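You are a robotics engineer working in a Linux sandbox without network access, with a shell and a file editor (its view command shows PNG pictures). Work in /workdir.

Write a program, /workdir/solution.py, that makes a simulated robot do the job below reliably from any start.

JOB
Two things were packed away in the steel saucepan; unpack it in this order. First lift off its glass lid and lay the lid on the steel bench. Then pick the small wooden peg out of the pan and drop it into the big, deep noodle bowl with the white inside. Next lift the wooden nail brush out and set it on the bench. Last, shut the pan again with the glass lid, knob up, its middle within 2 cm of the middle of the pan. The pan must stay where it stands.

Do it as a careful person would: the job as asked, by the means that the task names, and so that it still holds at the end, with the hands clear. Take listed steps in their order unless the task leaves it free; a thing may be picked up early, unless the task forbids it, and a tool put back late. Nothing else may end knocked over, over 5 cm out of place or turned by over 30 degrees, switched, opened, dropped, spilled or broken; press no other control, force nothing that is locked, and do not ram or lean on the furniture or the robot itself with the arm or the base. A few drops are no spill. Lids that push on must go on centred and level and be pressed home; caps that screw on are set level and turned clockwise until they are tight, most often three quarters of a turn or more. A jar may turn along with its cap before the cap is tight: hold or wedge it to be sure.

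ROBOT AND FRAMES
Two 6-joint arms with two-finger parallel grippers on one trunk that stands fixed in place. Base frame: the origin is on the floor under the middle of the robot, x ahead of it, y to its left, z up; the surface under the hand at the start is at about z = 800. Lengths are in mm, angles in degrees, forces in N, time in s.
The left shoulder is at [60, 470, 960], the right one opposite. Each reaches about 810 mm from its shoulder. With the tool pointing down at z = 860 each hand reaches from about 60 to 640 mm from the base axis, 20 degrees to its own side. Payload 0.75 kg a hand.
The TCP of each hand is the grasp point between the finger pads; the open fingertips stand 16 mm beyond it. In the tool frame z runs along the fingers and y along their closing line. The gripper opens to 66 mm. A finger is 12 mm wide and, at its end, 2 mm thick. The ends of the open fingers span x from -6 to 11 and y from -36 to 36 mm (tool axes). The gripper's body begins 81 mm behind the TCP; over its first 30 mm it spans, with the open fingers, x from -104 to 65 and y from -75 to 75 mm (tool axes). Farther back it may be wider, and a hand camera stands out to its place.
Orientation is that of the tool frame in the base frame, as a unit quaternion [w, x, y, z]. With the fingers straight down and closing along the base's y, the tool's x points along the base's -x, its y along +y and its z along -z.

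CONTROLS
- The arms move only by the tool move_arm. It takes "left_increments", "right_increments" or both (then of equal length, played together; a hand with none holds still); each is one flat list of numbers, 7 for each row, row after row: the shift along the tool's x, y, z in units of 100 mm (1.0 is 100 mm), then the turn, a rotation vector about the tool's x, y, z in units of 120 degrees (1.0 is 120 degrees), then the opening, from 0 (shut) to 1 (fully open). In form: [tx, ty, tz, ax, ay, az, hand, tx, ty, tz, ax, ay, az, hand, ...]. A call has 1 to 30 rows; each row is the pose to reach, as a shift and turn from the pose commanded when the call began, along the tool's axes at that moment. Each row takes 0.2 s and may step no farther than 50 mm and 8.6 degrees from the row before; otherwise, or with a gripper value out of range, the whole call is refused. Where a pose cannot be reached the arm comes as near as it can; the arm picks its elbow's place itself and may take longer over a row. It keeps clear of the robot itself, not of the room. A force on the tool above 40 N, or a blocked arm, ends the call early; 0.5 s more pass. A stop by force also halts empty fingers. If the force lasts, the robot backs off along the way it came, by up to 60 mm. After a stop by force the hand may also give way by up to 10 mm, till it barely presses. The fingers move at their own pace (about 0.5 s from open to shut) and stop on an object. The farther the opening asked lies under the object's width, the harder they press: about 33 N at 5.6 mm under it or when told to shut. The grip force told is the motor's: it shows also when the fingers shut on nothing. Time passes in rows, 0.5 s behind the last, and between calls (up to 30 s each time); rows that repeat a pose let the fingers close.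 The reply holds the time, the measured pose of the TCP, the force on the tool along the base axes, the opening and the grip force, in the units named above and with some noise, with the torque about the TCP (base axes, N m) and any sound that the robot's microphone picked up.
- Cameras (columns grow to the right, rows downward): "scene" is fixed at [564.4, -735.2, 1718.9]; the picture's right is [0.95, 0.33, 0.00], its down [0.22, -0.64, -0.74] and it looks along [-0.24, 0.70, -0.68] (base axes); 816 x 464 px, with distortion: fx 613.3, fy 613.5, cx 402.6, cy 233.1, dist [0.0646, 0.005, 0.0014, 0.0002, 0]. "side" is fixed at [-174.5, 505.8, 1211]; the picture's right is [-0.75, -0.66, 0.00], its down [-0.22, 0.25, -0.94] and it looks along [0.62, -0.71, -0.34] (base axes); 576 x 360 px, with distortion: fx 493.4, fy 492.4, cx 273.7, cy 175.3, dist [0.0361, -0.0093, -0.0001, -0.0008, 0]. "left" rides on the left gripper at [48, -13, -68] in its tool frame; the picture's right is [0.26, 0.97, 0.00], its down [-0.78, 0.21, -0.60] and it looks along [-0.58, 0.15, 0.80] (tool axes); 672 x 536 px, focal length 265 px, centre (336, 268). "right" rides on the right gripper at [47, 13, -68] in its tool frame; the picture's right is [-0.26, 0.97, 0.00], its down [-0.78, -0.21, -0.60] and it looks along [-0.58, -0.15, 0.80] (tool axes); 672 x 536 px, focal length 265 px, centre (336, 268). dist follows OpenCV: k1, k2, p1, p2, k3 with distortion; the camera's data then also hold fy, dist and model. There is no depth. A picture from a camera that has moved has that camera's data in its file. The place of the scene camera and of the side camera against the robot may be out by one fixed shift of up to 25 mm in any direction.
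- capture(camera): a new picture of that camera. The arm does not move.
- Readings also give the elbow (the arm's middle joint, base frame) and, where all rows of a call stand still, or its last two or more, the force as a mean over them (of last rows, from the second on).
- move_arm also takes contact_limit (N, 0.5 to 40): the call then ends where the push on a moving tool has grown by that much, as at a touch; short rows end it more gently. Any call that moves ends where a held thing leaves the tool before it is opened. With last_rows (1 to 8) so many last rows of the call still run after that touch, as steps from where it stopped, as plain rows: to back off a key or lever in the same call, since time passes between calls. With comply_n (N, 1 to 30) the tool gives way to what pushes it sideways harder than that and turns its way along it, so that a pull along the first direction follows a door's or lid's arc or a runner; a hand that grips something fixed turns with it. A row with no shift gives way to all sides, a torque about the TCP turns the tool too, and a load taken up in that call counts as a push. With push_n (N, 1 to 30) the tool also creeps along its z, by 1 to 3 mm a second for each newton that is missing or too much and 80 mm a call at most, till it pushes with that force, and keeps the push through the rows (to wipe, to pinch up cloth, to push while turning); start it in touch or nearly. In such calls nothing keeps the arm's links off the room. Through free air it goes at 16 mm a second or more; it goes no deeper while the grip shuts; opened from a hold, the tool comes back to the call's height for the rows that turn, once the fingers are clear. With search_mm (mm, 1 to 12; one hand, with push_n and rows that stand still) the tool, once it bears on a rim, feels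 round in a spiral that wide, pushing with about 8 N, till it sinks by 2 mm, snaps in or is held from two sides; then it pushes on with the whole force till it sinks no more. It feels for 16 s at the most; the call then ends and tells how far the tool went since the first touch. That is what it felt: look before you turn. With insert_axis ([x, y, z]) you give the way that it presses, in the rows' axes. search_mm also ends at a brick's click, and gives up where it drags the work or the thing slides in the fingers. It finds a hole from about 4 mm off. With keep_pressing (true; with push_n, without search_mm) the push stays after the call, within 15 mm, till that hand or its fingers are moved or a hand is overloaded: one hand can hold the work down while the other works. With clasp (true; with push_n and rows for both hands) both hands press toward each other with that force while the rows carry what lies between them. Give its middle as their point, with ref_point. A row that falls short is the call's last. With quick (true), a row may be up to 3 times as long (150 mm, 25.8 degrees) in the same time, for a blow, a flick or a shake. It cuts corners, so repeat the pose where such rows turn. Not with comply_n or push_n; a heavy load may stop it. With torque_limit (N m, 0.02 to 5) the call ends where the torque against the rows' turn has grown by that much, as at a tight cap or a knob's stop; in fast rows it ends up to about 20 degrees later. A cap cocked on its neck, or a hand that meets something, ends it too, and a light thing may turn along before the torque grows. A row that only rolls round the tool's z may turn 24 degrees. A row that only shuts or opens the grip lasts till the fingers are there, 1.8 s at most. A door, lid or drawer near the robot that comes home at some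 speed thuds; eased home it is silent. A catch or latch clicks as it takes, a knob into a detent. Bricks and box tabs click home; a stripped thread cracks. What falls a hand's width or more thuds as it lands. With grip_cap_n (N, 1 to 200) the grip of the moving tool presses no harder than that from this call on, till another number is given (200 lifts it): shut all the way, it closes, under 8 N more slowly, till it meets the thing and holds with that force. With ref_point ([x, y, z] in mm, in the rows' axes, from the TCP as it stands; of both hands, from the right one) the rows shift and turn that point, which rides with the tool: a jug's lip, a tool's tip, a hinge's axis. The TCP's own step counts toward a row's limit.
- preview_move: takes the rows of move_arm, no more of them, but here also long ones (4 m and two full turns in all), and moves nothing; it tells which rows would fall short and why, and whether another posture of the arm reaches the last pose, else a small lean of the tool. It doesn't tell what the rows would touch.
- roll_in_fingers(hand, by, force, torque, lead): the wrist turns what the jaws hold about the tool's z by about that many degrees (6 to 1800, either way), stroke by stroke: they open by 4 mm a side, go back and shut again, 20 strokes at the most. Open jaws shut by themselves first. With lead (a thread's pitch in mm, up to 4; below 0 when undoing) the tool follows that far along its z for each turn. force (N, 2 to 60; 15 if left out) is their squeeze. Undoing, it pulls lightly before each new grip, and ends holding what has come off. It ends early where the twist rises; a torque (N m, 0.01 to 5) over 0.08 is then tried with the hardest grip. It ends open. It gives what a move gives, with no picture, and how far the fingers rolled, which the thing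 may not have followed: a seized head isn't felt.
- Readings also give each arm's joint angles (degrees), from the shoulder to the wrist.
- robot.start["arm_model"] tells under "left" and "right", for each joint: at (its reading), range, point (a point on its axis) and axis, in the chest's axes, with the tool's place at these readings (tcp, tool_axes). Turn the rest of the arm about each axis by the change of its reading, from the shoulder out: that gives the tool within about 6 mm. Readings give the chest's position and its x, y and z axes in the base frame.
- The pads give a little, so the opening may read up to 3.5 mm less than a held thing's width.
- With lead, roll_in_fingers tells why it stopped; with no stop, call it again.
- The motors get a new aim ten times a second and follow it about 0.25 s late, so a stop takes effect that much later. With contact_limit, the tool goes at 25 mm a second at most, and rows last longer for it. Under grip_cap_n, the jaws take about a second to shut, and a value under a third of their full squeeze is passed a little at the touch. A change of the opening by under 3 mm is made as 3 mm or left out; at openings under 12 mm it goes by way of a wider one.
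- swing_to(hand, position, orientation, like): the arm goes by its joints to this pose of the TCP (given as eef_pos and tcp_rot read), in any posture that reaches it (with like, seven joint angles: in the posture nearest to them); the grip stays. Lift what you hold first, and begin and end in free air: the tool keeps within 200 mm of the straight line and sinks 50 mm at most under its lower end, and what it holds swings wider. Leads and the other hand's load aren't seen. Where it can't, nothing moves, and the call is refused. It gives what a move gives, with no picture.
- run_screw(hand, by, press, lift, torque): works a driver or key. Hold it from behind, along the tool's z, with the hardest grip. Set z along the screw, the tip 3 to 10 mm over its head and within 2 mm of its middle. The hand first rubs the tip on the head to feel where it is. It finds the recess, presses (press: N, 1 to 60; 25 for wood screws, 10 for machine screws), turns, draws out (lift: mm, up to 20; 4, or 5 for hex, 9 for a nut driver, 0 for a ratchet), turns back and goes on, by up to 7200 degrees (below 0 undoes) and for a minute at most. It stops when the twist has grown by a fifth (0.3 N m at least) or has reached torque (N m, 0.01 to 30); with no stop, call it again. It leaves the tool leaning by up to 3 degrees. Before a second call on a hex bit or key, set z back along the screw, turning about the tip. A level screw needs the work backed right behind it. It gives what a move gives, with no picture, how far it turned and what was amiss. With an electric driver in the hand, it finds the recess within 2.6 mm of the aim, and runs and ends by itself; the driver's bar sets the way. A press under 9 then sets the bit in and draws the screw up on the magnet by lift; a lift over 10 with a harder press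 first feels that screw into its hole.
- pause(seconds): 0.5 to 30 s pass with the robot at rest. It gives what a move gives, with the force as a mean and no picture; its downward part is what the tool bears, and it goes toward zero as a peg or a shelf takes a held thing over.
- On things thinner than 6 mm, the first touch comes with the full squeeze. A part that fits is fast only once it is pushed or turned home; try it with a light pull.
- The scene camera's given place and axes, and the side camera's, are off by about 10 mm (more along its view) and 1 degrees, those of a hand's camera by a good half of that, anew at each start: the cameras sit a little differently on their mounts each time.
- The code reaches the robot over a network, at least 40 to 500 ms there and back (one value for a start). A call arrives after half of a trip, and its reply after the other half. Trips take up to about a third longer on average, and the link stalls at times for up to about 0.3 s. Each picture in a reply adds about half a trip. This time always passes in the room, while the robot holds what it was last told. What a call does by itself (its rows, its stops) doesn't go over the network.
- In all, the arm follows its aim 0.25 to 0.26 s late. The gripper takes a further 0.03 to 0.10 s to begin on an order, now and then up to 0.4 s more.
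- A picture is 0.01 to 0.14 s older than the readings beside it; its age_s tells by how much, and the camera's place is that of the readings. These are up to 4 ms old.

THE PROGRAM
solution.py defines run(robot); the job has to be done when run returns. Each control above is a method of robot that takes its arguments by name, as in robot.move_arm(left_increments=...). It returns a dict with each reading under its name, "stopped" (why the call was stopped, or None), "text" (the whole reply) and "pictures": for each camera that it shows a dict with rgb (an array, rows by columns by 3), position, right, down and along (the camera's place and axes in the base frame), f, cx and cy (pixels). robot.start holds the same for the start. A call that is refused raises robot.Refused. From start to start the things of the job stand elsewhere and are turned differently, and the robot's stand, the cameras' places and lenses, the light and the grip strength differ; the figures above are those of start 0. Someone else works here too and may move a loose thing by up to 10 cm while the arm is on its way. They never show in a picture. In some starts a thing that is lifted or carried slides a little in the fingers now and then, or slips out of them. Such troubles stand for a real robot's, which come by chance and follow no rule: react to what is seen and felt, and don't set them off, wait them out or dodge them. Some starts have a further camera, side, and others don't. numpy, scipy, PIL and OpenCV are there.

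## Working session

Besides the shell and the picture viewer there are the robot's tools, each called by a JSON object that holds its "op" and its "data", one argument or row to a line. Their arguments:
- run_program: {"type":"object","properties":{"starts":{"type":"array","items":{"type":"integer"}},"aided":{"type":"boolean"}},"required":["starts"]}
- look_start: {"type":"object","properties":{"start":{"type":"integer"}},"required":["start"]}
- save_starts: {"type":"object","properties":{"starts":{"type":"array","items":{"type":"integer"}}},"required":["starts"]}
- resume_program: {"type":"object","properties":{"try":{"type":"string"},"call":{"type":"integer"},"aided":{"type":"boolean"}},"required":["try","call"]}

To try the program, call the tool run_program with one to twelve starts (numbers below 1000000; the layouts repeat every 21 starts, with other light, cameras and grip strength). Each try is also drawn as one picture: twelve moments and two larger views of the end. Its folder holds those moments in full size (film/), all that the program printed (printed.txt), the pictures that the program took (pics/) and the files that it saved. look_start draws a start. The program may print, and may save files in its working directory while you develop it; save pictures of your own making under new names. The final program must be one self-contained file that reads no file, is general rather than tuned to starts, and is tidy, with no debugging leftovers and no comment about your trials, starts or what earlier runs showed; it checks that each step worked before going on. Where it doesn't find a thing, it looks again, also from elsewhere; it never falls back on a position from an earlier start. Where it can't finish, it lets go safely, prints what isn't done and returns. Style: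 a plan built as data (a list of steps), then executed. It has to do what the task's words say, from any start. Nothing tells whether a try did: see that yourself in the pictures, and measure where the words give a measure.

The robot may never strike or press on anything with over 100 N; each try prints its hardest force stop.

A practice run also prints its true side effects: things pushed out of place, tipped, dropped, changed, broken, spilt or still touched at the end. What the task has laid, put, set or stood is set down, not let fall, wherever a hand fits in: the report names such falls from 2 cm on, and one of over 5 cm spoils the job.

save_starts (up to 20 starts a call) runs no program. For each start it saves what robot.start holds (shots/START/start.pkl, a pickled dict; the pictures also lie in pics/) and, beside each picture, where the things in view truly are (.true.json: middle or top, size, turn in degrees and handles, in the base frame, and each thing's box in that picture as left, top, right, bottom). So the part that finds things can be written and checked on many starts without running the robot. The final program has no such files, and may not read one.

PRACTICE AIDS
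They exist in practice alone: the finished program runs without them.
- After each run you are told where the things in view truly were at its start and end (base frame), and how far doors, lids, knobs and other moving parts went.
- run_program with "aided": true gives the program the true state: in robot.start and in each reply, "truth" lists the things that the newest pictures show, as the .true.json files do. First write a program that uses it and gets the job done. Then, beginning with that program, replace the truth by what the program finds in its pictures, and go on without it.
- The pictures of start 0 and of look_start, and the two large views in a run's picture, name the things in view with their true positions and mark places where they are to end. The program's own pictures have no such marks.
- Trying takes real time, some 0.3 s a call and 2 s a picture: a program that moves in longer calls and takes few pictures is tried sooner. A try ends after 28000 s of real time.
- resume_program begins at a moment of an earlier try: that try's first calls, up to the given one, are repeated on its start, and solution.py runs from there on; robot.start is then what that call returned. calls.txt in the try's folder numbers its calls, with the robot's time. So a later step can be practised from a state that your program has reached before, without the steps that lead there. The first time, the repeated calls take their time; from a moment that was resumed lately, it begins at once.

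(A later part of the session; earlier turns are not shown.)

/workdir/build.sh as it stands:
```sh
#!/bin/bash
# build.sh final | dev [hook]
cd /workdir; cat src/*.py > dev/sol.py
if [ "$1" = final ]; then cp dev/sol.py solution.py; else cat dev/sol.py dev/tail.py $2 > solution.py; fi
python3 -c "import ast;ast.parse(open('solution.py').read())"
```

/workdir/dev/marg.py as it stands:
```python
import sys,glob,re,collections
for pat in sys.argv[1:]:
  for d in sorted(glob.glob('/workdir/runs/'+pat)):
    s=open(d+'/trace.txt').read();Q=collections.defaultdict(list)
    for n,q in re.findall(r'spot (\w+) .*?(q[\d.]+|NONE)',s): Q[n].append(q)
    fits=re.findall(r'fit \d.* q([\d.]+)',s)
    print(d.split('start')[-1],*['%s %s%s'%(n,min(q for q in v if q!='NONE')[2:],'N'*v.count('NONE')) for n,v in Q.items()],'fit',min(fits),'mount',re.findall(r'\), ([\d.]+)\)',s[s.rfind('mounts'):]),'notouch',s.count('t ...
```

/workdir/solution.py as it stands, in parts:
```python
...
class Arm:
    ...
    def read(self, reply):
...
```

View /workdir/v/a.png

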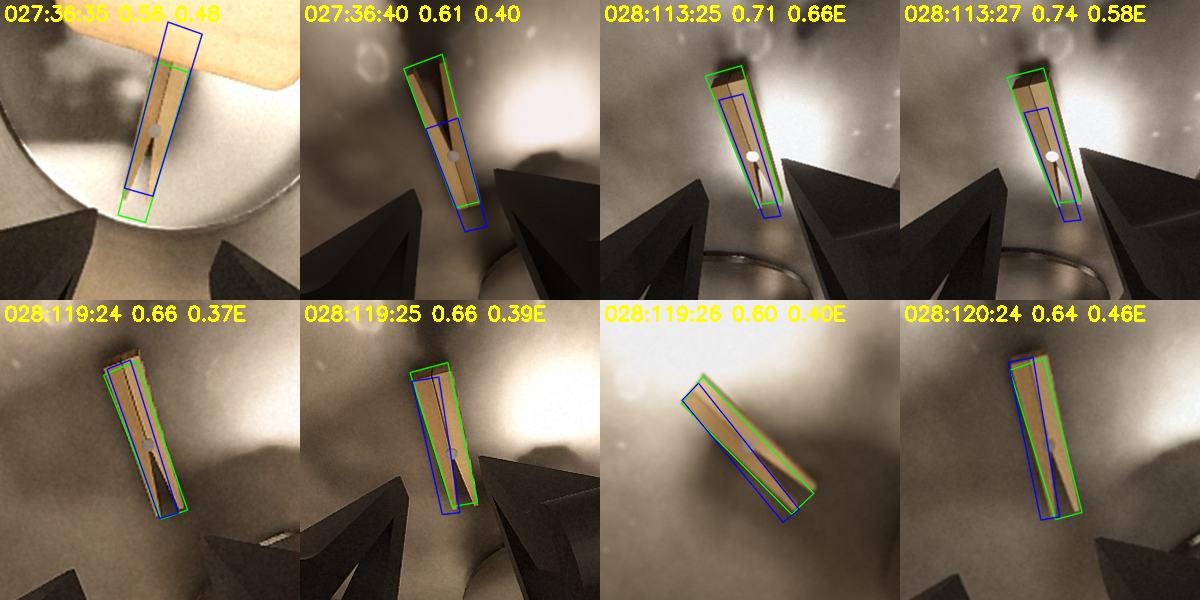

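{"op": "run_program", "data": {
  "starts": [124,125,127,128,130,132,134,136,140,141],
  "aided": true
}}

```text
start 124: the program ran to its end; ended at 337 s after 186 calls; force stops 0; side effects: none; picture: runs/029_start124/film.png
truly, at the start (base frame, mm): saucepan lid middle [323.0, 100.0, 920.0], turned 0.0 degrees; steel bench top [420.0, -100.0, 800.0], turned -90.0 degrees; bag peg middle [300.0, 104.0, 813.0], turned -90.0 degrees; noodle bowl middle [348.0, -209.0, 842.0], turned 156.0 degrees; nail brush middle [351.0, 100.0, 828.0], turned -90.0 degrees; saucepan middle [409.0, 100.0, 858.0], turned 0.0 degrees; bag peg's sprung half middle [305.0, 96.0, 813.0], turned to -0.0 degrees (shut 0.0, open 15.0); mug middle [550.0, 225.0, 847.0], turned -70.0 degrees; teapot lid middle [570.0, -108.0, 903.0], turned 80.0 degrees; tumbler middle [550.0, 100.0, 846.0], turned -90.0 degrees; handleless tea cup middle [535.0, 15.0, 839.0], turned -90.0 degrees; teapot middle [570.0, -110.0, 847.0], turned 80.0 degrees; toaster cancel button middle [650.0, 170.0, 838.0], slid to -0.0 (shut 0.0, open 2.0); toaster browning dial middle [647.0, 110.0, 838.0], turned to 100.0 degrees (shut 0.0, open 250.0); mug middle [610.0, 340.0, 847.0], turned -120.0 degrees
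truly, at the end (base frame, mm): saucepan lid middle [321.0, 102.0, 920.0], turned 1.0 degrees; steel bench top [420.0, -100.0, 800.0], turned -90.0 degrees; bag peg middle [353.0, -212.0, 821.0], turned -175.0 degrees; noodle bowl middle [348.0, -209.0, 842.0], turned 156.0 degrees; nail brush middle [364.0, 585.0, 817.0], turned -3.0 degrees; saucepan middle [408.0, 100.0, 858.0], turned 0.0 degrees; slice of bread middle [379.0, -630.0, 813.0]; bread plate middle [380.0, -630.0, 808.0], turned -90.0 degrees; bag peg's sprung half middle [346.0, -218.0, 820.0], turned to -0.0 degrees (shut 0.0, open 15.0); kitchen scale middle [575.0, -380.0, 809.0], turned 0.0 degrees
truly, parts that move: bag peg's sprung half turns from 0 (shut) to 15 (open) degrees: -0 at the start, -0 to -0 on the way, -0 at the end; toaster cancel button slides from 0 (shut) to 2 (open) mm: -0 at the start, -0 to -0 on the way, -0 at the end; toaster browning dial turns from 0 (shut) to 250 (open) degrees: 100 at the start, 100 to 100 on the way, 100 at the end; rice cooker heat dial turns from 210 (shut) to 0 (open) degrees: 210 at the start, 210 to 210 on the way, 210 at the end; kitchen scale tare button slides from 0 (shut) to 2 (open) mm: -0 at the start, -0 to -0 on the way, -0 at the end; top bench unit drawer slides from 0 (shut) to 605 (open) mm: 0 at the start, 0 to 0 on the way, 0 at the end; kettle switch turns from 0 (shut) to 14 (open) degrees: 0 at the start, 0 to 0 on the way, 0 at the end

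start 125: the program ran to its end; ended at 413 s after 214 calls; force stops 0; side effects: none; picture: runs/029_start125/film.png
truly, at the start (base frame, mm): saucepan lid middle [323.0, 100.0, 920.0], turned 0.0 degrees; steel bench top [420.0, -100.0, 800.0], turned -90.0 degrees; bag peg middle [300.0, 104.0, 813.0], turned -90.0 degrees; noodle bowl middle [313.0, -179.0, 842.0], turned -6.0 degrees; nail brush middle [351.0, 100.0, 828.0], turned -90.0 degrees; saucepan middle [409.0, 100.0, 858.0], turned 0.0 degrees; bag peg's sprung half middle [305.0, 96.0, 813.0], turned to -0.0 degrees (shut 0.0, open 15.0); mug middle [550.0, 225.0, 847.0], turned -70.0 degrees; tumbler middle [550.0, 100.0, 846.0], turned -90.0 degrees; handleless tea cup middle [535.0, 15.0, 839.0], turned -90.0 degrees; teapot lid middle [570.0, -108.0, 903.0], turned 80.0 degrees; teapot middle [570.0, -110.0, 847.0], turned 80.0 degrees; toaster cancel button middle [650.0, 170.0, 838.0], slid to -0.0 (shut 0.0, open 2.0); toaster browning dial middle [647.0, 110.0, 838.0], turned to 100.0 degrees (shut 0.0, open 250.0); mug middle [610.0, 340.0, 847.0], turned -120.0 degrees
truly, at the end (base frame, mm): saucepan lid middle [322.0, 101.0, 920.0], turned 6.0 degrees; steel bench top [420.0, -100.0, 800.0], turned -90.0 degrees; bag peg middle [317.0, -182.0, 819.0], turned -167.0 degrees; noodle bowl middle [313.0, -179.0, 842.0], turned -6.0 degrees; nail brush middle [384.0, 561.0, 817.0], turned 2.0 degrees; saucepan middle [408.0, 100.0, 858.0], turned 0.0 degrees; slice of bread middle [379.0, -630.0, 813.0]; bread plate middle [380.0, -630.0, 808.0], turned -90.0 degrees; bag peg's sprung half middle [310.0, -189.0, 820.0], turned to -0.0 degrees (shut 0.0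, open 15.0); kitchen scale middle [575.0, -380.0, 809.0], turned 0.0 degrees
truly, parts that move: bag peg's sprung half turns from 0 (shut) to 15 (open) degrees: -0 at the start, -0 to -0 on the way, -0 at the end; toaster cancel button slides from 0 (shut) to 2 (open) mm: -0 at the start, -0 to -0 on the way, -0 at the end; toaster browning dial turns from 0 (shut) to 250 (open) degrees: 100 at the start, 100 to 100 on the way, 100 at the end; rice cooker heat dial turns from 210 (shut) to 0 (open) degrees: 210 at the start, 210 to 210 on the way, 210 at the end; kettle switch turns from 0 (shut) to 14 (open) degrees: 0 at the start, 0 to 0 on the way, 0 at the end; kettle lid turns from 0 (shut) to 82 (open) degrees: -0 at the start, -0 to -0 on the way, -0 at the end
Trying again: stopped in row 17 (left hand): the held thing left the tool; the commanded pose is now the measu

start 127: the program ran to its end; ended at 502 s after 264 calls; force stops 0; side effects: none; picture: runs/029_start127/film.png
truly, at the start (base frame, mm): saucepan lid middle [323.0, 150.0, 920.0], turned 0.0 degrees; steel bench top [420.0, -50.0, 800.0], turned -90.0 degrees; bag peg middle [300.0, 154.0, 813.0], turned -90.0 degrees; noodle bowl middle [321.0, -244.0, 842.0], turned -98.0 degrees; nail brush middle [351.0, 150.0, 828.0], turned -90.0 degrees; saucepan middle [409.0, 150.0, 858.0], turned 0.0 degrees; bag peg's sprung half middle [305.0, 146.0, 813.0], turned to -0.0 degrees (shut 0.0, open 15.0); tumbler middle [550.0, 150.0, 846.0], turned -90.0 degrees; handleless tea cup middle [535.0, 65.0, 839.0], turned -90.0 degrees; teapot lid middle [570.0, -58.0, 903.0], turned 80.0 degrees; mug middle [550.0, 275.0, 847.0], turned -70.0 degrees; teapot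 middle [570.0, -60.0, 847.0], turned 80.0 degrees; toaster browning dial middle [647.0, 160.0, 838.0], turned to 100.0 degrees (shut 0.0, open 250.0); toaster cancel button middle [650.0, 220.0, 838.0], slid to -0.0 (shut 0.0, open 2.0); mug middle [610.0, 390.0, 847.0], turned -120.0 degrees
truly, at the end (base frame, mm): saucepan lid middle [323.0, 149.0, 920.0], turned -8.0 degrees; steel bench top [420.0, -50.0, 800.0], turned -90.0 degrees; bag peg middle [323.0, -242.0, 826.0], turned 127.0 degrees; noodle bowl middle [321.0, -244.0, 842.0], turned -98.0 degrees; nail brush middle [363.0, 652.0, 817.0], turned 47.0 degrees; saucepan middle [409.0, 150.0, 858.0], turned 0.0 degrees; slice of bread middle [379.0, -580.0, 813.0]; bread plate middle [380.0, -580.0, 808.0], turned -90.0 degrees; bag peg's sprung half middle [315.0, -240.0, 821.0], turned to -0.0 degrees (shut 0.0, open 15.0); mug middle [550.0, 275.0, 847.0], turned -70.0 degrees; mug middle [610.0, 390.0, 847.0], turned -120.0 degrees; microwave door middle [628.0, -654.0, 941.0], turned to 0.0 degrees (shut 0.0, open 100.0)
truly, parts that move: bag peg's sprung half turns from 0 (shut) to 15 (open) degrees: -0 at the start, -0 to -0 on the way, -0 at the end; toaster browning dial turns from 0 (shut) to 250 (open) degrees: 100 at the start, 100 to 100 on the way, 100 at the end; toaster cancel button slides from 0 (shut) to 2 (open) mm: -0 at the start, -0 to -0 on the way, -0 at the end; microwave door turns from 0 (shut) to 100 (open) degrees: 0 at the start, 0 to 0 on the way, 0 at the end; rice cooker heat dial turns from 210 (shut) to 0 (open) degrees: 210 at the start, 210 to 210 on the way, 210 at the end; kitchen scale tare button slides from 0 (shut) to 2 (open) mm: -0 at the start,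 -0 to -0 on the way, -0 at the end; kettle switch turns from 0 (shut) to 14 (open) degrees: 0 at the start, 0 to 0 on the way, 0 at the end; toaster lever slides from 0 (shut) to 76 (open) mm: -0 at the start, -0 to -0 on the way, -0 at the end
Trying again: stopped in row 9 (left hand): the held thing left the tool; the commanded pose is now the measur

start 128: the program ran to its end; ended at 388 s after 193 calls; force stops 0; side effects: none; picture: runs/029_start128/film.png
truly, at the start (base frame, mm): saucepan lid middle [323.0, 150.0, 920.0], turned 0.0 degrees; steel bench top [420.0, -50.0, 800.0], turned -90.0 degrees; bag peg middle [300.0, 154.0, 813.0], turned -90.0 degrees; noodle bowl middle [328.0, -165.0, 842.0], turned 7.0 degrees; nail brush middle [351.0, 150.0, 828.0], turned -90.0 degrees; saucepan middle [409.0, 150.0, 858.0], turned 0.0 degrees; bag peg's sprung half middle [305.0, 146.0, 813.0], turned to -0.0 degrees (shut 0.0, open 15.0); teapot lid middle [570.0, -58.0, 903.0], turned 80.0 degrees; teapot middle [570.0, -60.0, 847.0], turned 80.0 degrees; handleless tea cup middle [535.0, 65.0, 839.0], turned -90.0 degrees; mug middle [550.0, 275.0, 847.0], turned -70.0 degrees; tumbler middle [550.0, 150.0, 846.0], turned -90.0 degrees
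truly, at the end (base frame, mm): saucepan lid middle [321.0, 151.0, 920.0], turned 1.0 degrees; steel bench top [420.0, -50.0, 800.0], turned -90.0 degrees; bag peg middle [334.0, -167.0, 819.0], turned -155.0 degrees; noodle bowl middle [328.0, -165.0, 842.0], turned 7.0 degrees; nail brush middle [359.0, 649.0, 817.0], turned 45.0 degrees; saucepan middle [409.0, 150.0, 858.0], turned 0.0 degrees; slice of bread middle [379.0, -580.0, 813.0]; bread plate middle [380.0, -580.0, 808.0], turned -90.0 degrees; bag peg's sprung half middle [329.0, -175.0, 820.0], turned to -0.0 degrees (shut 0.0, open 15.0); mug middle [550.0, 275.0, 847.0], turned -70.0 degrees; mug middle [610.0, 390.0, 847.0], turned -120.0 degrees; microwave door middle [628.0, -654.0, 941.0], turned to 0.0 degrees (shut 0.0, open 100.0)
truly, parts that move: bag peg's sprung half turns from 0 (shut) to 15 (open) degrees: -0 at the start, -0 to -0 on the way, -0 at the end; microwave door turns from 0 (shut) to 100 (open) degrees: 0 at the start, 0 to 0 on the way, 0 at the end; toaster browning dial turns from 0 (shut) to 250 (open) degrees: 100 at the start, 100 to 100 on the way, 100 at the end; toaster cancel button slides from 0 (shut) to 2 (open) mm: -0 at the start, -0 to -0 on the way, -0 at the end; rice cooker heat dial turns from 210 (shut) to 0 (open) degrees: 210 at the start, 210 to 210 on the way, 210 at the end; kitchen scale tare button slides from 0 (shut) to 2 (open) mm: -0 at the start, -0 to -0 on the way, -0 at the end; top bench unit drawer slides from 0 (shut) to 605 (open) mm: 0 at the start, 0 to 0 on the way, 0 at the end; kettle switch turns from 0 (shut) to 14 (open) degrees: 0 at the start, 0 to 0 on the way, 0 at the end

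start 130: the program ran to its end; ended at 359 s after 181 calls; force stops 0; side effects: none; picture: runs/029_start130/film.png
truly, at the start (base frame, mm): saucepan lid middle [323.0, 150.0, 920.0], turned 0.0 degrees; steel bench top [420.0, -50.0, 800.0], turned -90.0 degrees; bag peg middle [300.0, 154.0, 813.0], turned -90.0 degrees; noodle bowl middle [323.0, -146.0, 842.0], turned -156.0 degrees; nail brush middle [351.0, 150.0, 828.0], turned -90.0 degrees; saucepan middle [409.0, 150.0, 858.0], turned 0.0 degrees; bag peg's sprung half middle [305.0, 146.0, 813.0], turned to -0.0 degrees (shut 0.0, open 15.0); mug middle [550.0, 275.0, 847.0], turned -70.0 degrees; tumbler middle [550.0, 150.0, 846.0], turned -90.0 degrees; teapot lid middle [570.0, -58.0, 903.0], turned 80.0 degrees; handleless tea cup middle [535.0, 65.0, 839.0], turned -90.0 degrees; teapot middle [570.0, -60.0, 847.0], turned 80.0 degrees; toaster cancel button middle [650.0, 220.0, 838.0], slid to -0.0 (shut 0.0, open 2.0); toaster browning dial middle [647.0, 160.0, 838.0], turned to 100.0 degrees (shut 0.0, open 250.0); mug middle [610.0, 390.0, 847.0], turned -120.0 degrees; toaster lever middle [756.0, 190.0, 926.0], slid to -0.0 (shut 0.0, open 76.0)
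truly, at the end (base frame, mm): saucepan lid middle [323.0, 149.0, 920.0], turned -1.0 degrees; steel bench top [420.0, -50.0, 800.0], turned -90.0 degrees; bag peg middle [329.0, -148.0, 821.0], turned -155.0 degrees; noodle bowl middle [323.0, -146.0, 842.0], turned -156.0 degrees; nail brush middle [376.0, 661.0, 817.0], turned 53.0 degrees; saucepan middle [409.0, 150.0, 858.0], turned 0.0 degrees; slice of bread middle [379.0, -580.0, 813.0]; bread plate middle [380.0, -580.0, 808.0], turned -90.0 degrees; mug middle [550.0, 275.0, 847.0], turned -70.0 degrees; bag peg's sprung half middle [324.0, -156.0, 820.0], turned to -0.0 degrees (shut 0.0, open 15.0); mug middle [610.0, 390.0, 847.0], turned -120.0 degrees
truly, parts that move: bag peg's sprung half turns from 0 (shut) to 15 (open) degrees: -0 at the start, -0 to -0 on the way, -0 at the end; toaster cancel button slides from 0 (shut) to 2 (open) mm: -0 at the start, -0 to -0 on the way, -0 at the end; toaster browning dial turns from 0 (shut) to 250 (open) degrees: 100 at the start, 100 to 100 on the way, 100 at the end; toaster lever slides from 0 (shut) to 76 (open) mm: -0 at the start, -0 to -0 on the way, -0 at the end; microwave door turns from 0 (shut) to 100 (open) degrees: 0 at the start, 0 to 0 on the way, 0 at the end; rice cooker heat dial turns from 210 (shut) to 0 (open) degrees: 210 at the start, 210 to 210 on the way, 210 at the end; kettle switch turns from 0 (shut) to 14 (open) degrees: 0 at the start, 0 to 0 on the way, 0 at the end; kitchen scale tare button slides from 0 (shut) to 2 (open) mm: -0 at the start, -0 to -0 on the way, -0 at the end

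start 132: the program ran to its end; ended at 399 s after 234 calls; force stops 0; side effects: none; picture: runs/029_start132/film.png
truly, at the start (base frame, mm): saucepan lid middle [373.0, 150.0, 920.0], turned 0.0 degrees; steel bench top [470.0, -50.0, 800.0], turned -90.0 degrees; bag peg middle [350.0, 154.0, 813.0], turned -90.0 degrees; noodle bowl middle [401.0, -217.0, 842.0], turned 104.0 degrees; nail brush middle [401.0, 150.0, 828.0], turned -90.0 degrees; saucepan middle [459.0, 150.0, 858.0], turned 0.0 degrees; bag peg's sprung half middle [355.0, 146.0, 813.0], turned to -0.0 degrees (shut 0.0, open 15.0); teapot lid middle [620.0, -58.0, 903.0], turned 80.0 degrees; handleless tea cup middle [585.0, 65.0, 839.0], turned -90.0 degrees; teapot middle [620.0, -60.0, 847.0], turned 80.0 degrees; mug middle [600.0, 275.0, 847.0], turned -70.0 degrees; tumbler middle [600.0, 150.0, 846.0], turned -90.0 degrees
truly, at the end (base frame, mm): saucepan lid middle [371.0, 151.0, 920.0], turned 2.0 degrees; steel bench top [470.0, -50.0, 800.0], turned -90.0 degrees; bag peg middle [402.0, -220.0, 821.0], turned 132.0 degrees; noodle bowl middle [401.0, -217.0, 842.0], turned 104.0 degrees; nail brush middle [407.0, 651.0, 817.0], turned 44.0 degrees; saucepan middle [459.0, 150.0, 858.0], turned 0.0 degrees; slice of bread middle [429.0, -581.0, 813.0]; bread plate middle [430.0, -580.0, 808.0], turned -90.0 degrees; bag peg's sprung half middle [393.0, -217.0, 821.0], turned to -0.0 degrees (shut 0.0, open 15.0)
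truly, parts that move: bag peg's sprung half turns from 0 (shut) to 15 (open) degrees: -0 at the start, -0 to -0 on the way, -0 at the end; toaster browning dial turns from 0 (shut) to 250 (open) degrees: 100 at the start, 100 to 100 on the way, 100 at the end; toaster cancel button slides from 0 (shut) to 2 (open) mm: -0 at the start, -0 to -0 on the way, -0 at the end; rice cooker heat dial turns from 210 (shut) to 0 (open) degrees: 210 at the start, 210 to 210 on the way, 210 at the end; kitchen scale tare button slides from 0 (shut) to 2 (open) mm: -0 at the start, -0 to -0 on the way, -0 at the end; top bench unit drawer slides from 0 (shut) to 605 (open) mm: 0 at the start, 0 to 0 on the way, 0 at the end; kettle switch turns from 0 (shut) to 14 (open) degrees: 0 at the start, 0 to 0 on the way, 0 at the end; toaster lever slides from 0 (shut) to 76 (open) mm: -0 at the start, -0 to -0 on the way, -0 at the end

start 134: the program ran to its end; ended at 403 s after 238 calls; force stops 0; side effects: none; picture: runs/029_start134/film.png
truly, at the start (base frame, mm): saucepan lid middle [423.0, 150.0, 920.0], turned 0.0 degrees; steel bench top [520.0, -50.0, 800.0], turned -90.0 degrees; bag peg middle [400.0, 154.0, 813.0], turned -90.0 degrees; noodle bowl middle [423.0, -330.0, 842.0], turned -104.0 degrees; nail brush middle [451.0, 150.0, 828.0], turned -90.0 degrees; saucepan middle [509.0, 150.0, 858.0], turned 0.0 degrees; bag peg's sprung half middle [405.0, 146.0, 813.0], turned to -0.0 degrees (shut 0.0, open 15.0); handleless tea cup middle [635.0, 65.0, 839.0], turned -90.0 degrees; tumbler middle [650.0, 150.0, 846.0], turned -90.0 degrees; mug middle [650.0, 275.0, 847.0], turned -70.0 degrees; teapot lid middle [670.0, -58.0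, 903.0], turned 80.0 degrees
truly, at the end (base frame, mm): saucepan lid middle [422.0, 150.0, 920.0], turned -1.0 degrees; steel bench top [520.0, -50.0, 800.0], turned -90.0 degrees; bag peg middle [426.0, -334.0, 821.0], turned 115.0 degrees; noodle bowl middle [423.0, -330.0, 842.0], turned -104.0 degrees; nail brush middle [481.0, 632.0, 817.0], turned 1.0 degrees; saucepan middle [509.0, 150.0, 858.0], turned 0.0 degrees; bag peg's sprung half middle [418.0, -328.0, 820.0], turned to -0.0 degrees (shut 0.0, open 15.0); slice of bread middle [479.0, -580.0, 813.0]; bread plate middle [480.0, -580.0, 808.0], turned -90.0 degrees
truly, parts that move: bag peg's sprung half turns from 0 (shut) to 15 (open) degrees: -0 at the start, -0 to -0 on the way, -0 at the end; toaster browning dial turns from 0 (shut) to 250 (open) degrees: 100 at the start, 100 to 100 on the way, 100 at the end; toaster cancel button slides from 0 (shut) to 2 (open) mm: -0 at the start, -0 to -0 on the way, -0 at the end; kitchen scale tare button slides from 0 (shut) to 2 (open) mm: -0 at the start, -0 to -0 on the way, -0 at the end; rice cooker heat dial turns from 210 (shut) to 0 (open) degrees: 210 at the start, 210 to 210 on the way, 210 at the end; microwave door turns from 0 (shut) to 100 (open) degrees: 0 at the start, 0 to 0 on the way, 0 at the end; top bench unit drawer slides from 0 (shut) to 605 (open) mm: 0 at the start, 0 to 0 on the way, 0 at the end; second bench unit drawer slides from 0 (shut) to 605 (open) mm: 0 at the start, 0 to 0 on the way, 0 at the end

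start 136: the program ran to its end; ended at 416 s after 241 calls; force stops 0; side effects: none; picture: runs/029_start136/film.png
truly, at the start (base frame, mm): saucepan lid middle [323.0, 150.0, 920.0], turned 0.0 degrees; steel bench top [420.0, -50.0, 800.0], turned -90.0 degrees; bag peg middle [300.0, 154.0, 813.0], turned -90.0 degrees; noodle bowl middle [313.0, -244.0, 842.0], turned -10.0 degrees; nail brush middle [351.0, 150.0, 828.0], turned -90.0 degrees; saucepan middle [409.0, 150.0, 858.0], turned 0.0 degrees; mug middle [550.0, 275.0, 847.0], turned -70.0 degrees; bag peg's sprung half middle [305.0, 146.0, 813.0], turned to -0.0 degrees (shut 0.0, open 15.0); tumbler middle [550.0, 150.0, 846.0], turned -90.0 degrees; teapot lid middle [570.0, -58.0, 903.0], turned 80.0 degrees; handleless tea cup middle [535.0, 65.0, 839.0], turned -90.0 degrees; mug middle [610.0, 390.0, 847.0], turned -120.0 degrees; teapot middle [570.0, -60.0, 847.0], turned 80.0 degrees; toaster cancel button middle [650.0, 220.0, 838.0], slid to -0.0 (shut 0.0, open 2.0); toaster browning dial middle [647.0, 160.0, 838.0], turned to 100.0 degrees (shut 0.0, open 250.0); toaster lever middle [756.0, 190.0, 926.0], slid to -0.0 (shut 0.0, open 76.0)
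truly, at the end (base frame, mm): saucepan lid middle [323.0, 149.0, 920.0], turned 0.0 degrees; steel bench top [420.0, -50.0, 800.0], turned -90.0 degrees; bag peg middle [319.0, -246.0, 821.0], turned 133.0 degrees; noodle bowl middle [313.0, -244.0, 842.0], turned -10.0 degrees; nail brush middle [396.0, 657.0, 817.0], turned 53.0 degrees; saucepan middle [409.0, 149.0, 858.0], turned 0.0 degrees; slice of bread middle [379.0, -580.0, 813.0]; bread plate middle [380.0, -580.0, 808.0], turned -90.0 degrees; bag peg's sprung half middle [310.0, -244.0, 820.0], turned to -0.0 degrees (shut 0.0, open 15.0); mug middle [550.0, 275.0, 847.0], turned -70.0 degrees; microwave door middle [628.0, -654.0, 941.0], turned to 0.0 degrees (shut 0.0, open 100.0); mug middle [610.0, 390.0, 847.0], turned -120.0 degrees
truly, parts that move: bag peg's sprung half turns from 0 (shut) to 15 (open) degrees: -0 at the start, -0 to -0 on the way, -0 at the end; toaster cancel button slides from 0 (shut) to 2 (open) mm: -0 at the start, -0 to -0 on the way, -0 at the end; toaster browning dial turns from 0 (shut) to 250 (open) degrees: 100 at the start, 100 to 100 on the way, 100 at the end; toaster lever slides from 0 (shut) to 76 (open) mm: -0 at the start, -0 to -0 on the way, -0 at the end; microwave door turns from 0 (shut) to 100 (open) degrees: 0 at the start, 0 to 0 on the way, 0 at the end; rice cooker heat dial turns from 210 (shut) to 0 (open) degrees: 210 at the start, 210 to 210 on the way, 210 at the end; kitchen scale tare button slides from 0 (shut) to 2 (open) mm: -0 at the start, -0 to -0 on the way, -0 at the end; top bench unit drawer slides from 0 (shut) to 605 (open) mm: 0 at the start, 0 to 0 on the way, 0 at the end

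start 140: the program ran to its end; ended at 447 s after 231 calls; force stops 0; side effects: none; picture: runs/029_start140/film.png
truly, at the start (base frame, mm): saucepan lid middle [323.0, 200.0, 920.0], turned 0.0 degrees; steel bench top [420.0, 0.0, 800.0], turned -90.0 degrees; bag peg middle [300.0, 204.0, 813.0], turned -90.0 degrees; noodle bowl middle [308.0, -267.0, 842.0], turned 101.0 degrees; nail brush middle [351.0, 200.0, 828.0], turned -90.0 degrees; saucepan middle [409.0, 200.0, 858.0], turned 0.0 degrees; bag peg's sprung half middle [305.0, 196.0, 813.0], turned to -0.0 degrees (shut 0.0, open 15.0); tumbler middle [550.0, 200.0, 846.0], turned -90.0 degrees; mug middle [550.0, 325.0, 847.0], turned -70.0 degrees; handleless tea cup middle [535.0, 115.0, 839.0], turned -90.0 degrees; teapot lid middle [570.0, -8.0, 903.0], turned 80.0 degrees; teapot middle [570.0, -10.0, 847.0], turned 80.0 degrees; toaster browning dial middle [647.0, 210.0, 838.0], turned to 100.0 degrees (shut 0.0, open 250.0); toaster cancel button middle [650.0, 270.0, 838.0], slid to -0.0 (shut 0.0, open 2.0); mug middle [610.0, 440.0, 847.0], turned -120.0 degrees; toaster lever middle [756.0, 240.0, 926.0], slid to -0.0 (shut 0.0, open 76.0)
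truly, at the end (base frame, mm): saucepan lid middle [323.0, 201.0, 920.0], turned -6.0 degrees; steel bench top [420.0, 0.0, 800.0], turned -90.0 degrees; bag peg middle [307.0, -273.0, 819.0], turned 124.0 degrees; noodle bowl middle [308.0, -267.0, 842.0], turned 101.0 degrees; nail brush middle [382.0, 671.0, 817.0], turned 48.0 degrees; saucepan middle [409.0, 200.0, 858.0], turned 0.0 degrees; slice of bread middle [379.0, -530.0, 813.0]; bread plate middle [380.0, -530.0, 808.0], turned -90.0 degrees; bag peg's sprung half middle [299.0, -269.0, 820.0], turned to -0.0 degrees (shut 0.0, open 15.0); mug middle [550.0, 325.0, 847.0], turned -70.0 degrees; microwave door middle [628.0, -604.0, 941.0], turned to 0.0 degrees (shut 0.0, open 100.0); mug middle [610.0, 440.0, 847.0], turned -120.0 degrees; dish cloth middle [392.0, -772.0, 801.0], its own corners [[265.0, -642.0, 802.0], [261.0, -889.0, 801.0], [510.0, -896.0, 801.0], [515.0, -649.0, 802.0]], 100% lying open
truly, parts that move: bag peg's sprung half turns from 0 (shut) to 15 (open) degrees: -0 at the start, -0 to -0 on the way, -0 at the end; toaster browning dial turns from 0 (shut) to 250 (open) degrees: 100 at the start, 100 to 100 on the way, 100 at the end; toaster cancel button slides from 0 (shut) to 2 (open) mm: -0 at the start, -0 to -0 on the way, -0 at the end; toaster lever slides from 0 (shut) to 76 (open) mm: -0 at the start, -0 to -0 on the way, -0 at the end; microwave door turns from 0 (shut) to 100 (open) degrees: 0 at the start, 0 to 0 on the way, 0 at the end; rice cooker heat dial turns from 210 (shut) to 0 (open) degrees: 210 at the start, 210 to 210 on the way, 210 at the end; kitchen scale tare button slides from 0 (shut) to 2 (open) mm: -0 at the start, -0 to -0 on the way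, -0 at the end; top bench unit drawer slides from 0 (shut) to 605 (open) mm: 0 at the start, 0 to 0 on the way, 0 at the end

start 141: the program ran to its end; ended at 493 s after 228 calls; force stops 0; side effects: none; picture: runs/029_start141/film.png
truly, at the start (base frame, mm): saucepan lid middle [323.0, 200.0, 920.0], turned 0.0 degrees; steel bench top [420.0, 0.0, 800.0], turned -90.0 degrees; bag peg middle [300.0, 204.0, 813.0], turned -90.0 degrees; noodle bowl middle [335.0, -250.0, 842.0], turned 21.0 degrees; nail brush middle [351.0, 200.0, 828.0], turned -90.0 degrees; saucepan middle [409.0, 200.0, 858.0], turned 0.0 degrees; bag peg's sprung half middle [305.0, 196.0, 813.0], turned to -0.0 degrees (shut 0.0, open 15.0); tumbler middle [550.0, 200.0, 846.0], turned -90.0 degrees; handleless tea cup middle [535.0, 115.0, 839.0], turned -90.0 degrees; mug middle [550.0, 325.0, 847.0], turned -70.0 degrees; teapot lid middle [570.0, -8.0, 903.0], turned 80.0 degrees; teapot middle [570.0, -10.0, 847.0], turned 80.0 degrees; toaster browning dial middle [647.0, 210.0, 838.0], turned to 100.0 degrees (shut 0.0, open 250.0); toaster cancel button middle [650.0, 270.0, 838.0], slid to -0.0 (shut 0.0, open 2.0); mug middle [610.0, 440.0, 847.0], turned -120.0 degrees; toaster lever middle [756.0, 240.0, 926.0], slid to -0.0 (shut 0.0, open 76.0)
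truly, at the end (base frame, mm): saucepan lid middle [322.0, 201.0, 920.0], turned 0.0 degrees; steel bench top [420.0, 0.0, 800.0], turned -90.0 degrees; bag peg middle [334.0, -255.0, 819.0], turned 128.0 degrees; noodle bowl middle [335.0, -250.0, 842.0], turned 21.0 degrees; nail brush middle [382.0, 678.0, 817.0], turned 46.0 degrees; saucepan middle [409.0, 200.0, 858.0], turned 0.0 degrees; slice of bread middle [379.0, -530.0, 813.0]; bread plate middle [380.0, -530.0, 808.0], turned -90.0 degrees; bag peg's sprung half middle [325.0, -252.0, 820.0], turned to -0.0 degrees (shut 0.0, open 15.0); mug middle [550.0, 325.0, 847.0], turned -70.0 degrees; microwave door middle [628.0, -604.0, 941.0], turned to 0.0 degrees (shut 0.0, open 100.0); mug middle [610.0, 440.0, 847.0], turned -120.0 degrees; dish cloth middle [392.0, -772.0, 801.0], its own corners [[265.0, -642.0, 802.0], [260.0, -889.0, 801.0], [510.0, -896.0, 801.0], [515.0, -649.0, 802.0]], 100% lying open
truly, parts that move: bag peg's sprung half turns from 0 (shut) to 15 (open) degrees: -0 at the start, -0 to -0 on the way, -0 at the end; toaster browning dial turns from 0 (shut) to 250 (open) degrees: 100 at the start, 100 to 100 on the way, 100 at the end; toaster cancel button slides from 0 (shut) to 2 (open) mm: -0 at the start, -0 to -0 on the way, -0 at the end; toaster lever slides from 0 (shut) to 76 (open) mm: -0 at the start, -0 to -0 on the way, -0 at the end; microwave door turns from 0 (shut) to 100 (open) degrees: 0 at the start, 0 to 0 on the way, 0 at the end; rice cooker heat dial turns from 210 (shut) to 0 (open) degrees: 210 at the start, 210 to 210 on the way, 210 at the end; kitchen scale tare button slides from 0 (shut) to 2 (open) mm: -0 at the start, -0 to -0 on the way,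 -0 at the end; kettle switch turns from 0 (shut) to 14 (open) degrees: 0 at the start, 0 to 0 on the way, 0 at the end
```

```bash
cd /workdir; python3 dev/marg.py '029*'; python3 dev/ev.py '029*' | cut -c1-220 | head -70
```

```text
124 lid .83 bowl .72 brush .71 peg .76 pan .94 fit 0.64 mount [] notouch 3
125 lid .85 bowl .83N brush .68 peg .78 pan .91 fit 0.62 mount [] notouch 4
127 lid .83 bowl .92N brush .70 peg .73 pan .89 fit 0.75 mount [] notouch 4
128 lid .90 bowl .88N brush .66 peg .75 pan .97 fit 0.70 mount [] notouch 3
130 lid .89 bowl .91N brush .69 peg .77 pan .97 fit 0.62 mount [] notouch 3
132 lid .86 bowl .91N brush .48 peg .77 pan .93 fit 0.65 mount [] notouch 3
134 lid .84 bowl .94N brush .63 peg .73 pan .91 fit 0.62 mount [] notouch 3
136 lid .79 bowl .94N brush .70 peg .64 pan .96 fit 0.66 mount [] notouch 3
140 lid .83 bowl .97N brush .61 peg .68 pan .97 fit 0.59 mount [] notouch 3
141 lid .75 bowl .96N brush .75 peg .68 pan .99 fit 0.65 mount [] notouch 3
== 029_start124
 #97 173s peg [ 16 -40 -59] -> [ 353 -212  821] yaw -175.0 tilt 15 | l z892 [ 334 -167  891] yaw -67 lean 47 gap 30.4 
== 029_start125
 #98 195s peg [  7 -21 -54] -> [ 317 -182  819] yaw -167.0 tilt 10 | l z883 [ 304 -159  882] yaw -69 lean 43 gap 30.0 
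 #173 342s lid [ 1 -8 -1] -> [369 346 829] yaw 3.0 tilt 0 | l z855 [371 355 964] yaw 0 lean 1 gap 0.0 stopped in row 17 (l
== 029_start127
 #148 289s peg [ -4   2 -39] -> [ 322 -242  826] yaw 127.0 tilt 39 | r z876 [ 324 -244  875] yaw 41 lean 3 gap 30.1 
 #204 398s lid [49 19  0] -> [421 458 829] yaw -4.0 tilt 0 | l z948 [377 442 899] yaw 0 lean 1 gap 66.0 
 #224 429s lid [-1 -4  0] -> [420 454 829] yaw -8.0 tilt 0 | l z854 [423 458 901] yaw -0 lean 1 gap 0.0 stopped in row 9 (le
== 029_start128
 #95 195s peg [  3  -5 -57] -> [ 334 -167  819] yaw -155.0 tilt 10 | l z885 [ 332 -151  884] yaw -67 lean 42 gap 30.0 
== 029_start130
 #99 191s peg [  7 -21 -40] -> [ 329 -148  821] yaw -155.0 tilt 14 | l z873 [ 309 -133  870] yaw -68 lean 37 gap 30.2 
== 029_start132
 #109 189s peg [ 1  0 -4] -> [373 -21 805] yaw -154.0 tilt 0 | l z821 [367 -27 822] yaw -65 lean 23 gap 29.7 
 #144 251s peg [ -4  -2 -42] -> [ 402 -220  821] yaw 132.0 tilt 3 | r z877 [ 400 -216  877] yaw 37 lean 5 gap 30.0 
== 029_start134
 #118 197s peg [ 3  0 -4] -> [425 -20 805] yaw -158.0 tilt 0 | l z819 [418 -26 821] yaw -69 lean 30 gap 29.8 
 #151 258s peg [ -1   1 -39] -> [ 426 -334  821] yaw 115.0 tilt 3 | r z876 [ 428 -327  875] yaw 21 lean 3 gap 30.3 
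== 029_start136
 #148 257s peg [  2  -3 -39] -> [ 319 -246  821] yaw 133.0 tilt 8 | r z876 [ 310 -240  876] yaw 43 lean 1 gap 30.1 
 #202 358s lid [  8 -54   0] -> [379 393 829] yaw 2.0 tilt 0 | l z949 [374 451 898] yaw 1 lean 7 gap 65.9 
 #203 358s lid [ 2 -9  0] -> [381 384 829] yaw 3.0 tilt 0 | l z898 [374 451 898] yaw 1 lean 7 gap 65.9 
 #204 360s lid [  4 -25   0] -> [385 359 829] yaw 3.0 tilt 0 | l z898 [374 450 947] yaw 1 lean 7 gap 65.9 
== 029_start140
 #143 282s peg [ -1  -2 -43] -> [ 307 -273  819] yaw 124.0 tilt 10 | r z876 [ 313 -266  875] yaw 38 lean 5 gap 30.3 
== 029_start141
 #141 312s peg [ -3  -2 -43] -> [ 334 -255  819] yaw 128.0 tilt 10 | r z876 [ 336 -246  876] yaw 39 lean 1 gap 30.2 
```

```bash
cd /workdir && grep "spot bowl" runs/029_start124/trace.txt | cut -c1-200; grep "spot brush" runs/029_start132/trace.txt | cut -c1-200;  grep "spot lid" runs/029_start141/trace.txt | cut -c1-200; cat dev/show.py
```

```text
  47s v6 spot bowl eye [ 302. -170. 1174.] [ 361.  -202.5  886.8] [-0.03  0.02  1.  ] q0.90 err [13.   6.5  1.8]
  48s v7 spot bowl eye [ 318. -193. 1117.] [ 359.  -203.9  885.3] [-0.02  0.02  1.  ] q1.00 err [11.   5.1  0.3]
  50s v8 spot bowl eye [ 316. -196. 1197.] [ 362.1 -203.5  885.4] [-0.01  0.02  1.  ] q1.00 err [14.1  5.5  0.4]
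  53s v9 spot bowl eye [ 318. -195. 1051.] [ 355.2 -202.4  885.1] [-0.03  0.04  1.  ] q1.00 err [7.2 6.6 0.1]
  55s v10 spot bowl eye [ 313. -194. 1194.] [ 361.8 -203.7  885.6] [-0.02  0.01  1.  ] q0.90 err [13.8  5.3  0.6]
  57s v11 spot bowl eye [ 321. -194. 1111.] [ 350.4 -202.1  886. ] [0.01 0.02 1.  ] q1.00 err [2.4 6.9 1. ]
  164s v21 spot bowl eye [ 237.  -71. 1080.] [ 351.4 -205.5  884. ] [0.02 0.01 1.  ] q0.85 err [ 3.4  3.5 -1. ]
  168s v22 spot bowl eye [286. -86. 968.] [ 351.3 -207.2  883.5] [0.02 0.01 1.  ] q0.85 err [ 3.3  1.8 -1.5]
  171s v23 spot bowl eye [286. -87. 905.] [ 351.4 -206.4  882.9] [ 0.02 -0.    1.  ] q0.72 err [ 3.4  2.6 -2.1]
  115s v17 spot brush eye [ 327.  129. 1058.] [397.1 144.3 846.4] [0.01 1.   0.  ] q0.82 err [-3.9 -5.7  1.4]
  139s v20 spot brush eye [ 322.  125. 1026.] [399.7 153.2 841.4] [0.07 1.   0.  ] q0.48 err [-1.3  3.2 -3.6]
  263s v30 spot brush eye [ 356.  129. 1090.] [397.7 145.1 846.1] [0.01 1.   0.  ] q0.92 err [-3.3 -4.9  1.1]
  277s v32 spot brush eye [ 367.  195. 1018.] [396.8 144.  844.5] [0. 1. 0.] q0.95 err [-4.2 -6.  -0.5]
  283s v33 spot brush eye [369. 195. 957.] [397.8 144.9 844.9] [0. 1. 0.] q0.92 err [-3.2 -5.1 -0.1]
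  337s v34 spot brush eye [ 362.  637. 1076.] [409.2 652.8 834.1] [0.72 0.69 0.  ] q0.95 err [2.2 1.8 0.1]
  7s v0 spot lid eye [ 289.  170. 1181.] [326.2 198.2 943.8] [-0.08 -0.    1.  ] q0.92 err [ 5.2 -1.8 -0.2]
  14s v1 spot lid eye [ 273.  187. 1179.] [326.3 198.6 943.9] [-0.08 -0.    1.  ] q0.95 err [ 5.3 -1.4 -0.1]
  21s v2 spot lid eye [ 250.  214. 1258.] [327.8 198.8 944.9] [-0.08  0.    1.  ] q0.93 err [ 6.8 -1.2  0.9]
  29s v3 spot lid eye [ 274.  191. 1058.] [323.5 197.5 943.1] [-0.08 -0.    1.  ] q0.95 err [ 2.5 -2.5 -0.9]
  36s v4 spot lid eye [ 246.  210. 1254.] [327.7 198.8 944.6] [-0.08 -0.    1.  ] q0.94 err [ 6.7 -1.2  0.6]
  42s v5 spot lid eye [ 275.  190. 1183.] [322.8 197.3 944.1] [-0.06  0.    1.  ] q0.97 err [ 1.8 -2.7  0.1]
  73s v12 spot lid eye [ 271.  185. 1180.] [322.7 197.2 943.9] [-0.06  0.    1.  ] q0.96 err [ 1.7 -2.8 -0.1]
  83s v14 spot lid eye [ 273.  189. 1098.] [323.  197.4 943.6] [-0.06  0.    1.  ] q0.89 err [ 2.  -2.6 -0.4]
  88s v15 spot lid eye [ 273.  186. 1054.] [322.5 197.4 943.3] [-0.06  0.    1.  ] q0.93 err [ 1.5 -2.6 -0.7]
  136s v16 spot lid eye [ 317.  449. 1091.] [372.8 458.1 849.1] [ 0.05 -0.02  1.  ] q0.75 err [ 2.8  1.1 -3.9]
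  411s v35 spot lid eye [ 319.  448. 1088.] [371.1 458.5 854.1] [-0. -0.  1.] q0.89 err [1.1 1.5 1.1]
  427s v37 spot lid eye [ 320.  450. 1017.] [371.2 458.1 853.4] [-0. -0.  1.] q0.95 err [1.2 1.1 0.4]
  433s v38 spot lid eye [320. 448. 963.] [371.1 457.6 853. ] [-0. -0.  1.] q0.97 err [ 1.1  0.6 -0. ]
  487s v41 spot lid eye [ 267.  189. 1182.] [321.6 198.4 944.1] [-0.06  0.    1.  ] q0.94 err [ 1.6 -2.6  0.1]
import sys;sys.path.insert(0,'/workdir/dev')
from dv import *
ims=[]
for a in sys.argv[1:]:
    r,s,ns=a.split(':');D=dev((int(r),s))
    for n in map(int,ns.split(',')):
        v=mk(D['views'][n]);im=v.raw.copy()
        for k,name,near,reach,res,seen in D['spots']:
            if k==n: draw(v,im,name,res)
        ims.append(lab(im,'%s:%d'%(s,n)))
c=2 if len(ims)<5 else 3
save('/workdir/v/a.png',sheet(ims,min(c,len(ims)),min(1400,672*len(ims))))
```

```bash
cd /workdir && python3 dev/show.py 29:124:23 29:132:20 29:141:16 29:140:20
```

```text
(no output)
```

View /workdir/v/a.png

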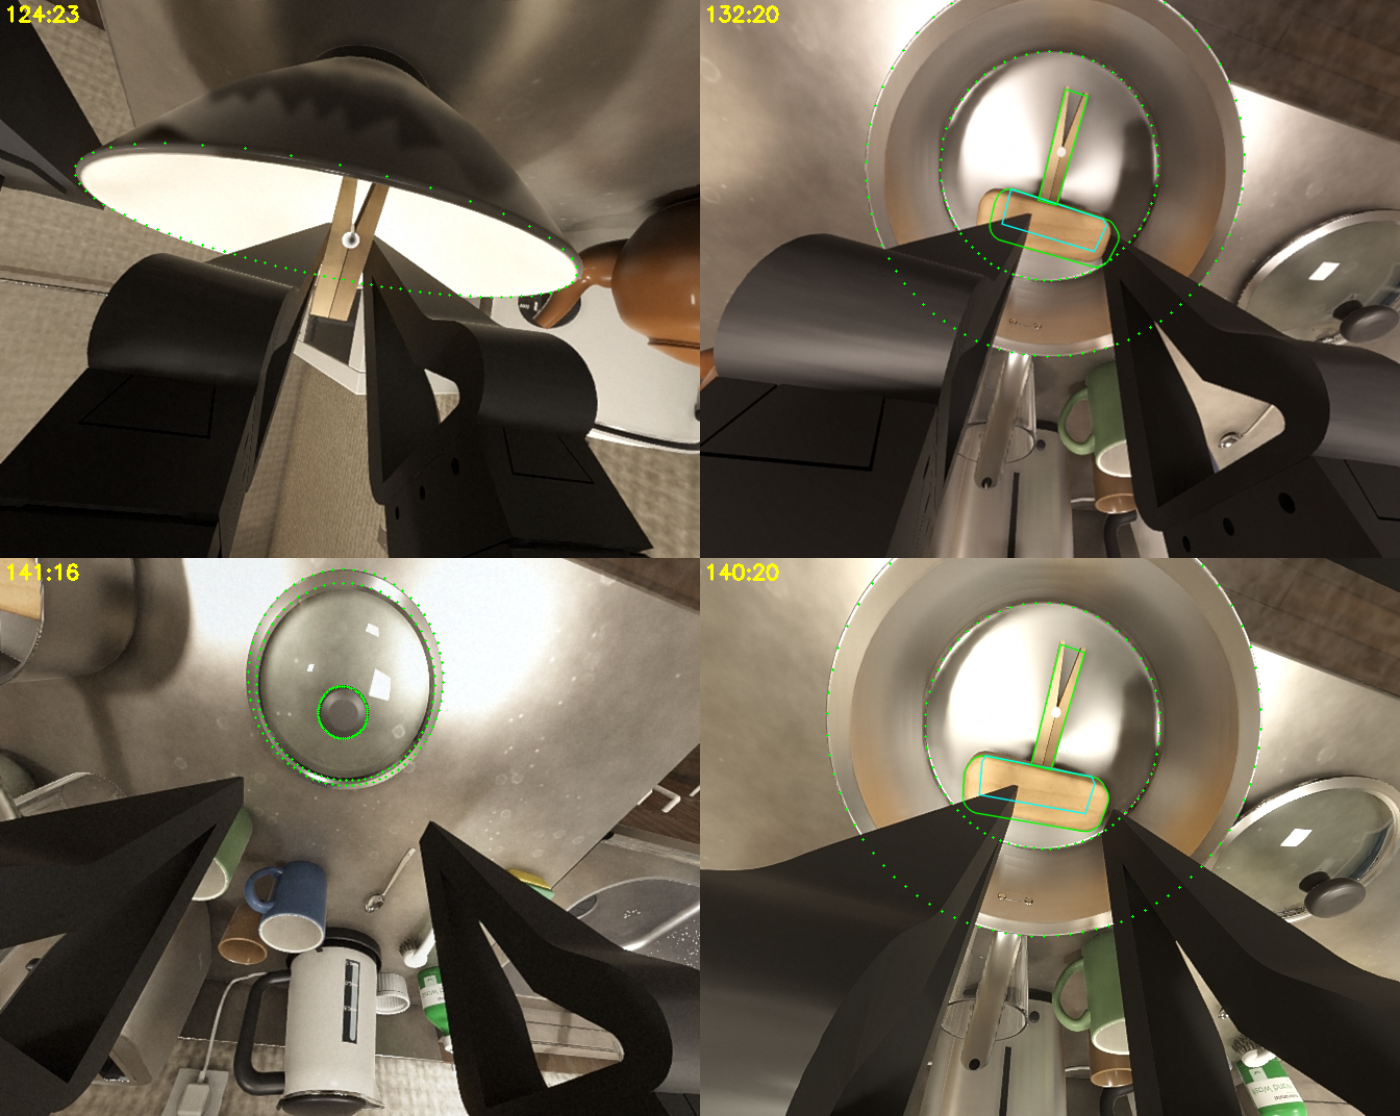

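```bash
cd /workdir && ./build.sh final && awk 'length>120{print FILENAME":"FNR": "length": "$0}' src/*.py; python3 -m pyflakes solution.py 2>&1 | head; python3 - <<'E'
import ast,re,collections
s=open('/workdir/solution.py').read();t=ast.parse(s)
names=set()
for n in ast.walk(t):
    if isinstance(n,(ast.FunctionDef,ast.ClassDef)): names.add(n.name)
for n in t.body:
    if isinstance(n,ast.Assign):
        for x in ast.walk(n):
            if isinstance(x,ast.Name) and isinstance(x.ctx,ast.Store): names.add(x.id)
    if isinstance(n,(ast.Import,ast.ImportFrom)):
        for a in n.names: names.add(a.asname or a.name)
print([n for n in names if len(re.findall(r'\b%s\b'%n,s))<2])
# unused locals / args
for f in ast.walk(t):
    if isinstance(f,ast.FunctionDef):
        st={x.id for x in ast.walk(f) if isinstance(x,ast.Name) and isinstance(x.ctx,ast.Store)}|{a.arg for a in f.args.args}
        ld={x.id for x in ast.walk(f) if isinstance(x,ast.Name) and isinstance(x.ctx,ast.Load)}
        if st-ld-{'_','self'}: print(f.name,st-ld-{'_','self'})
E
grep -n "#" solution.py | grep -v -- "-----" | cut -c1-170
```

```text
src/30_round.py:53: 123:     tilts = [np.zeros(3)] + [tilt * direction(yaw) for tilt in range(5, lean + 1, 5) for yaw in range(0, 360, 300 // tilt)]
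src/40_wood.py:158: 121:     count, labels, stats, _ = cv2.connectedComponentsWithStats(cv2.morphologyEx(bare, cv2.MORPH_OPEN, np.ones((13, 13))))
src/60_job.py:101: 123:         room = np.min([clearance(hull, tips[0, 0, 0], obstacle).min(axis=-1) for obstacle in self.obstacles(name)], axis=0)
src/60_job.py:206: 125:             glimpse = self.spot(self.look_at(self.nearest_arm(place), place, 320), name, place, 220, LEAST_QUALITY_ELSEWHERE)
src/60_job.py:238: 121:         middles = [pan + [ahead, aside * arm.outward, 0] for ahead, aside in ((0, 290), (30, 490), (50, 280), (0, -150))]
src/60_job.py:370: 121:         low = apart(arm.position, position) < 130 and all(apart(arm.position, vessel.centre) > 170 for vessel in vessels)
src/60_job.py:379: 121:         self.seen[name] = self.seen[name]._replace(centre=arm.position + arm.rotation @ TIP + self.grip(name).depth * UP)
python3.13: No module named pyflakes
[]
67:# Where a thing was seen, which way it points, how well the picture fits it (0 to 1), and in what shape.
90:        self.redness, self.warmth = (tint - np.median(tint) for tint in tints)  # against the steel all around
174:# A ring of a round thing: its radius, its height over the first ring, the rounding of its
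175:# edge, and 1 where it is darker than what surrounds it.
255:# The ways the brush can lie, each as its roll about its length.
258:# Points on the brush's rounded wood and on its bristles, from its middle, with its back up.
404:    bare[(stats[:, 2:4].max(axis=1) * cell < 56)[labels]] = 1  # water marks
422:TIP = np.array([2.5, 0.0, 16.0])  # between the fingertips, in the tool frame
424:ARM_LENGTH = 606.0  # from shoulder to wrist
425:WRIST_REACH = 550.0  # farther from the shoulder, joint friction reads as a large force
428:JOINT_LAG = np.radians([0.05, 0.65, 0.45, 0.1, 0.25, 0.15])  # by which friction holds a joint back
500:    # Kinematics, with the joint angles counted from those at the start.
542:    # Moving.
630:    # Seeing.
671:TRAVEL_Z = BENCH_Z + 190  # at this height an empty hand clears all that stands on the bench's front
672:EASY_DROP_REACH, UTMOST_DROP_REACH = 750.0, 795.0  # from the shoulder to the bowl's middle
680:# The opening to come down with, how deep the fingertips go under the sighted point, the slant
681:# that they may have, the gaps that the thing leaves when held, how far its foot is under the
682:# sighted point, and the room it needs.
691:# An upright cone that the hand must keep off: the middle and the radius of its top, and by how much
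692:# it narrows for each mm downward. Where it narrows at all it is a vessel, open from above.
695:# A tool pose, how awkward it is, and by how much the hand clears the obstacles in it.
720:    # Choosing arms and poses.
775:    # Getting about.
808:    # Finding things.
822:        if name == "pan":  # the shut lid told its axis better than its own rim does
947:        # A lid that rides on the rim shows that the rim lies farther the other way than was thought.
951:    # Handling things.
963:        if name == "peg":  # slanted fingers have to pass its top in their middle
1010:            if abs(rotation[2, 1]) < 0.12:  # slanted fingers come off the floor by themselves as they shut
1131:        pan, knob = self.seen["pan"], TIP - self.grip(name).depth * UP  # knob and upward are in the tool frame
1166:    # The actions of the plan. Each tells whether it is seen to have worked.
```

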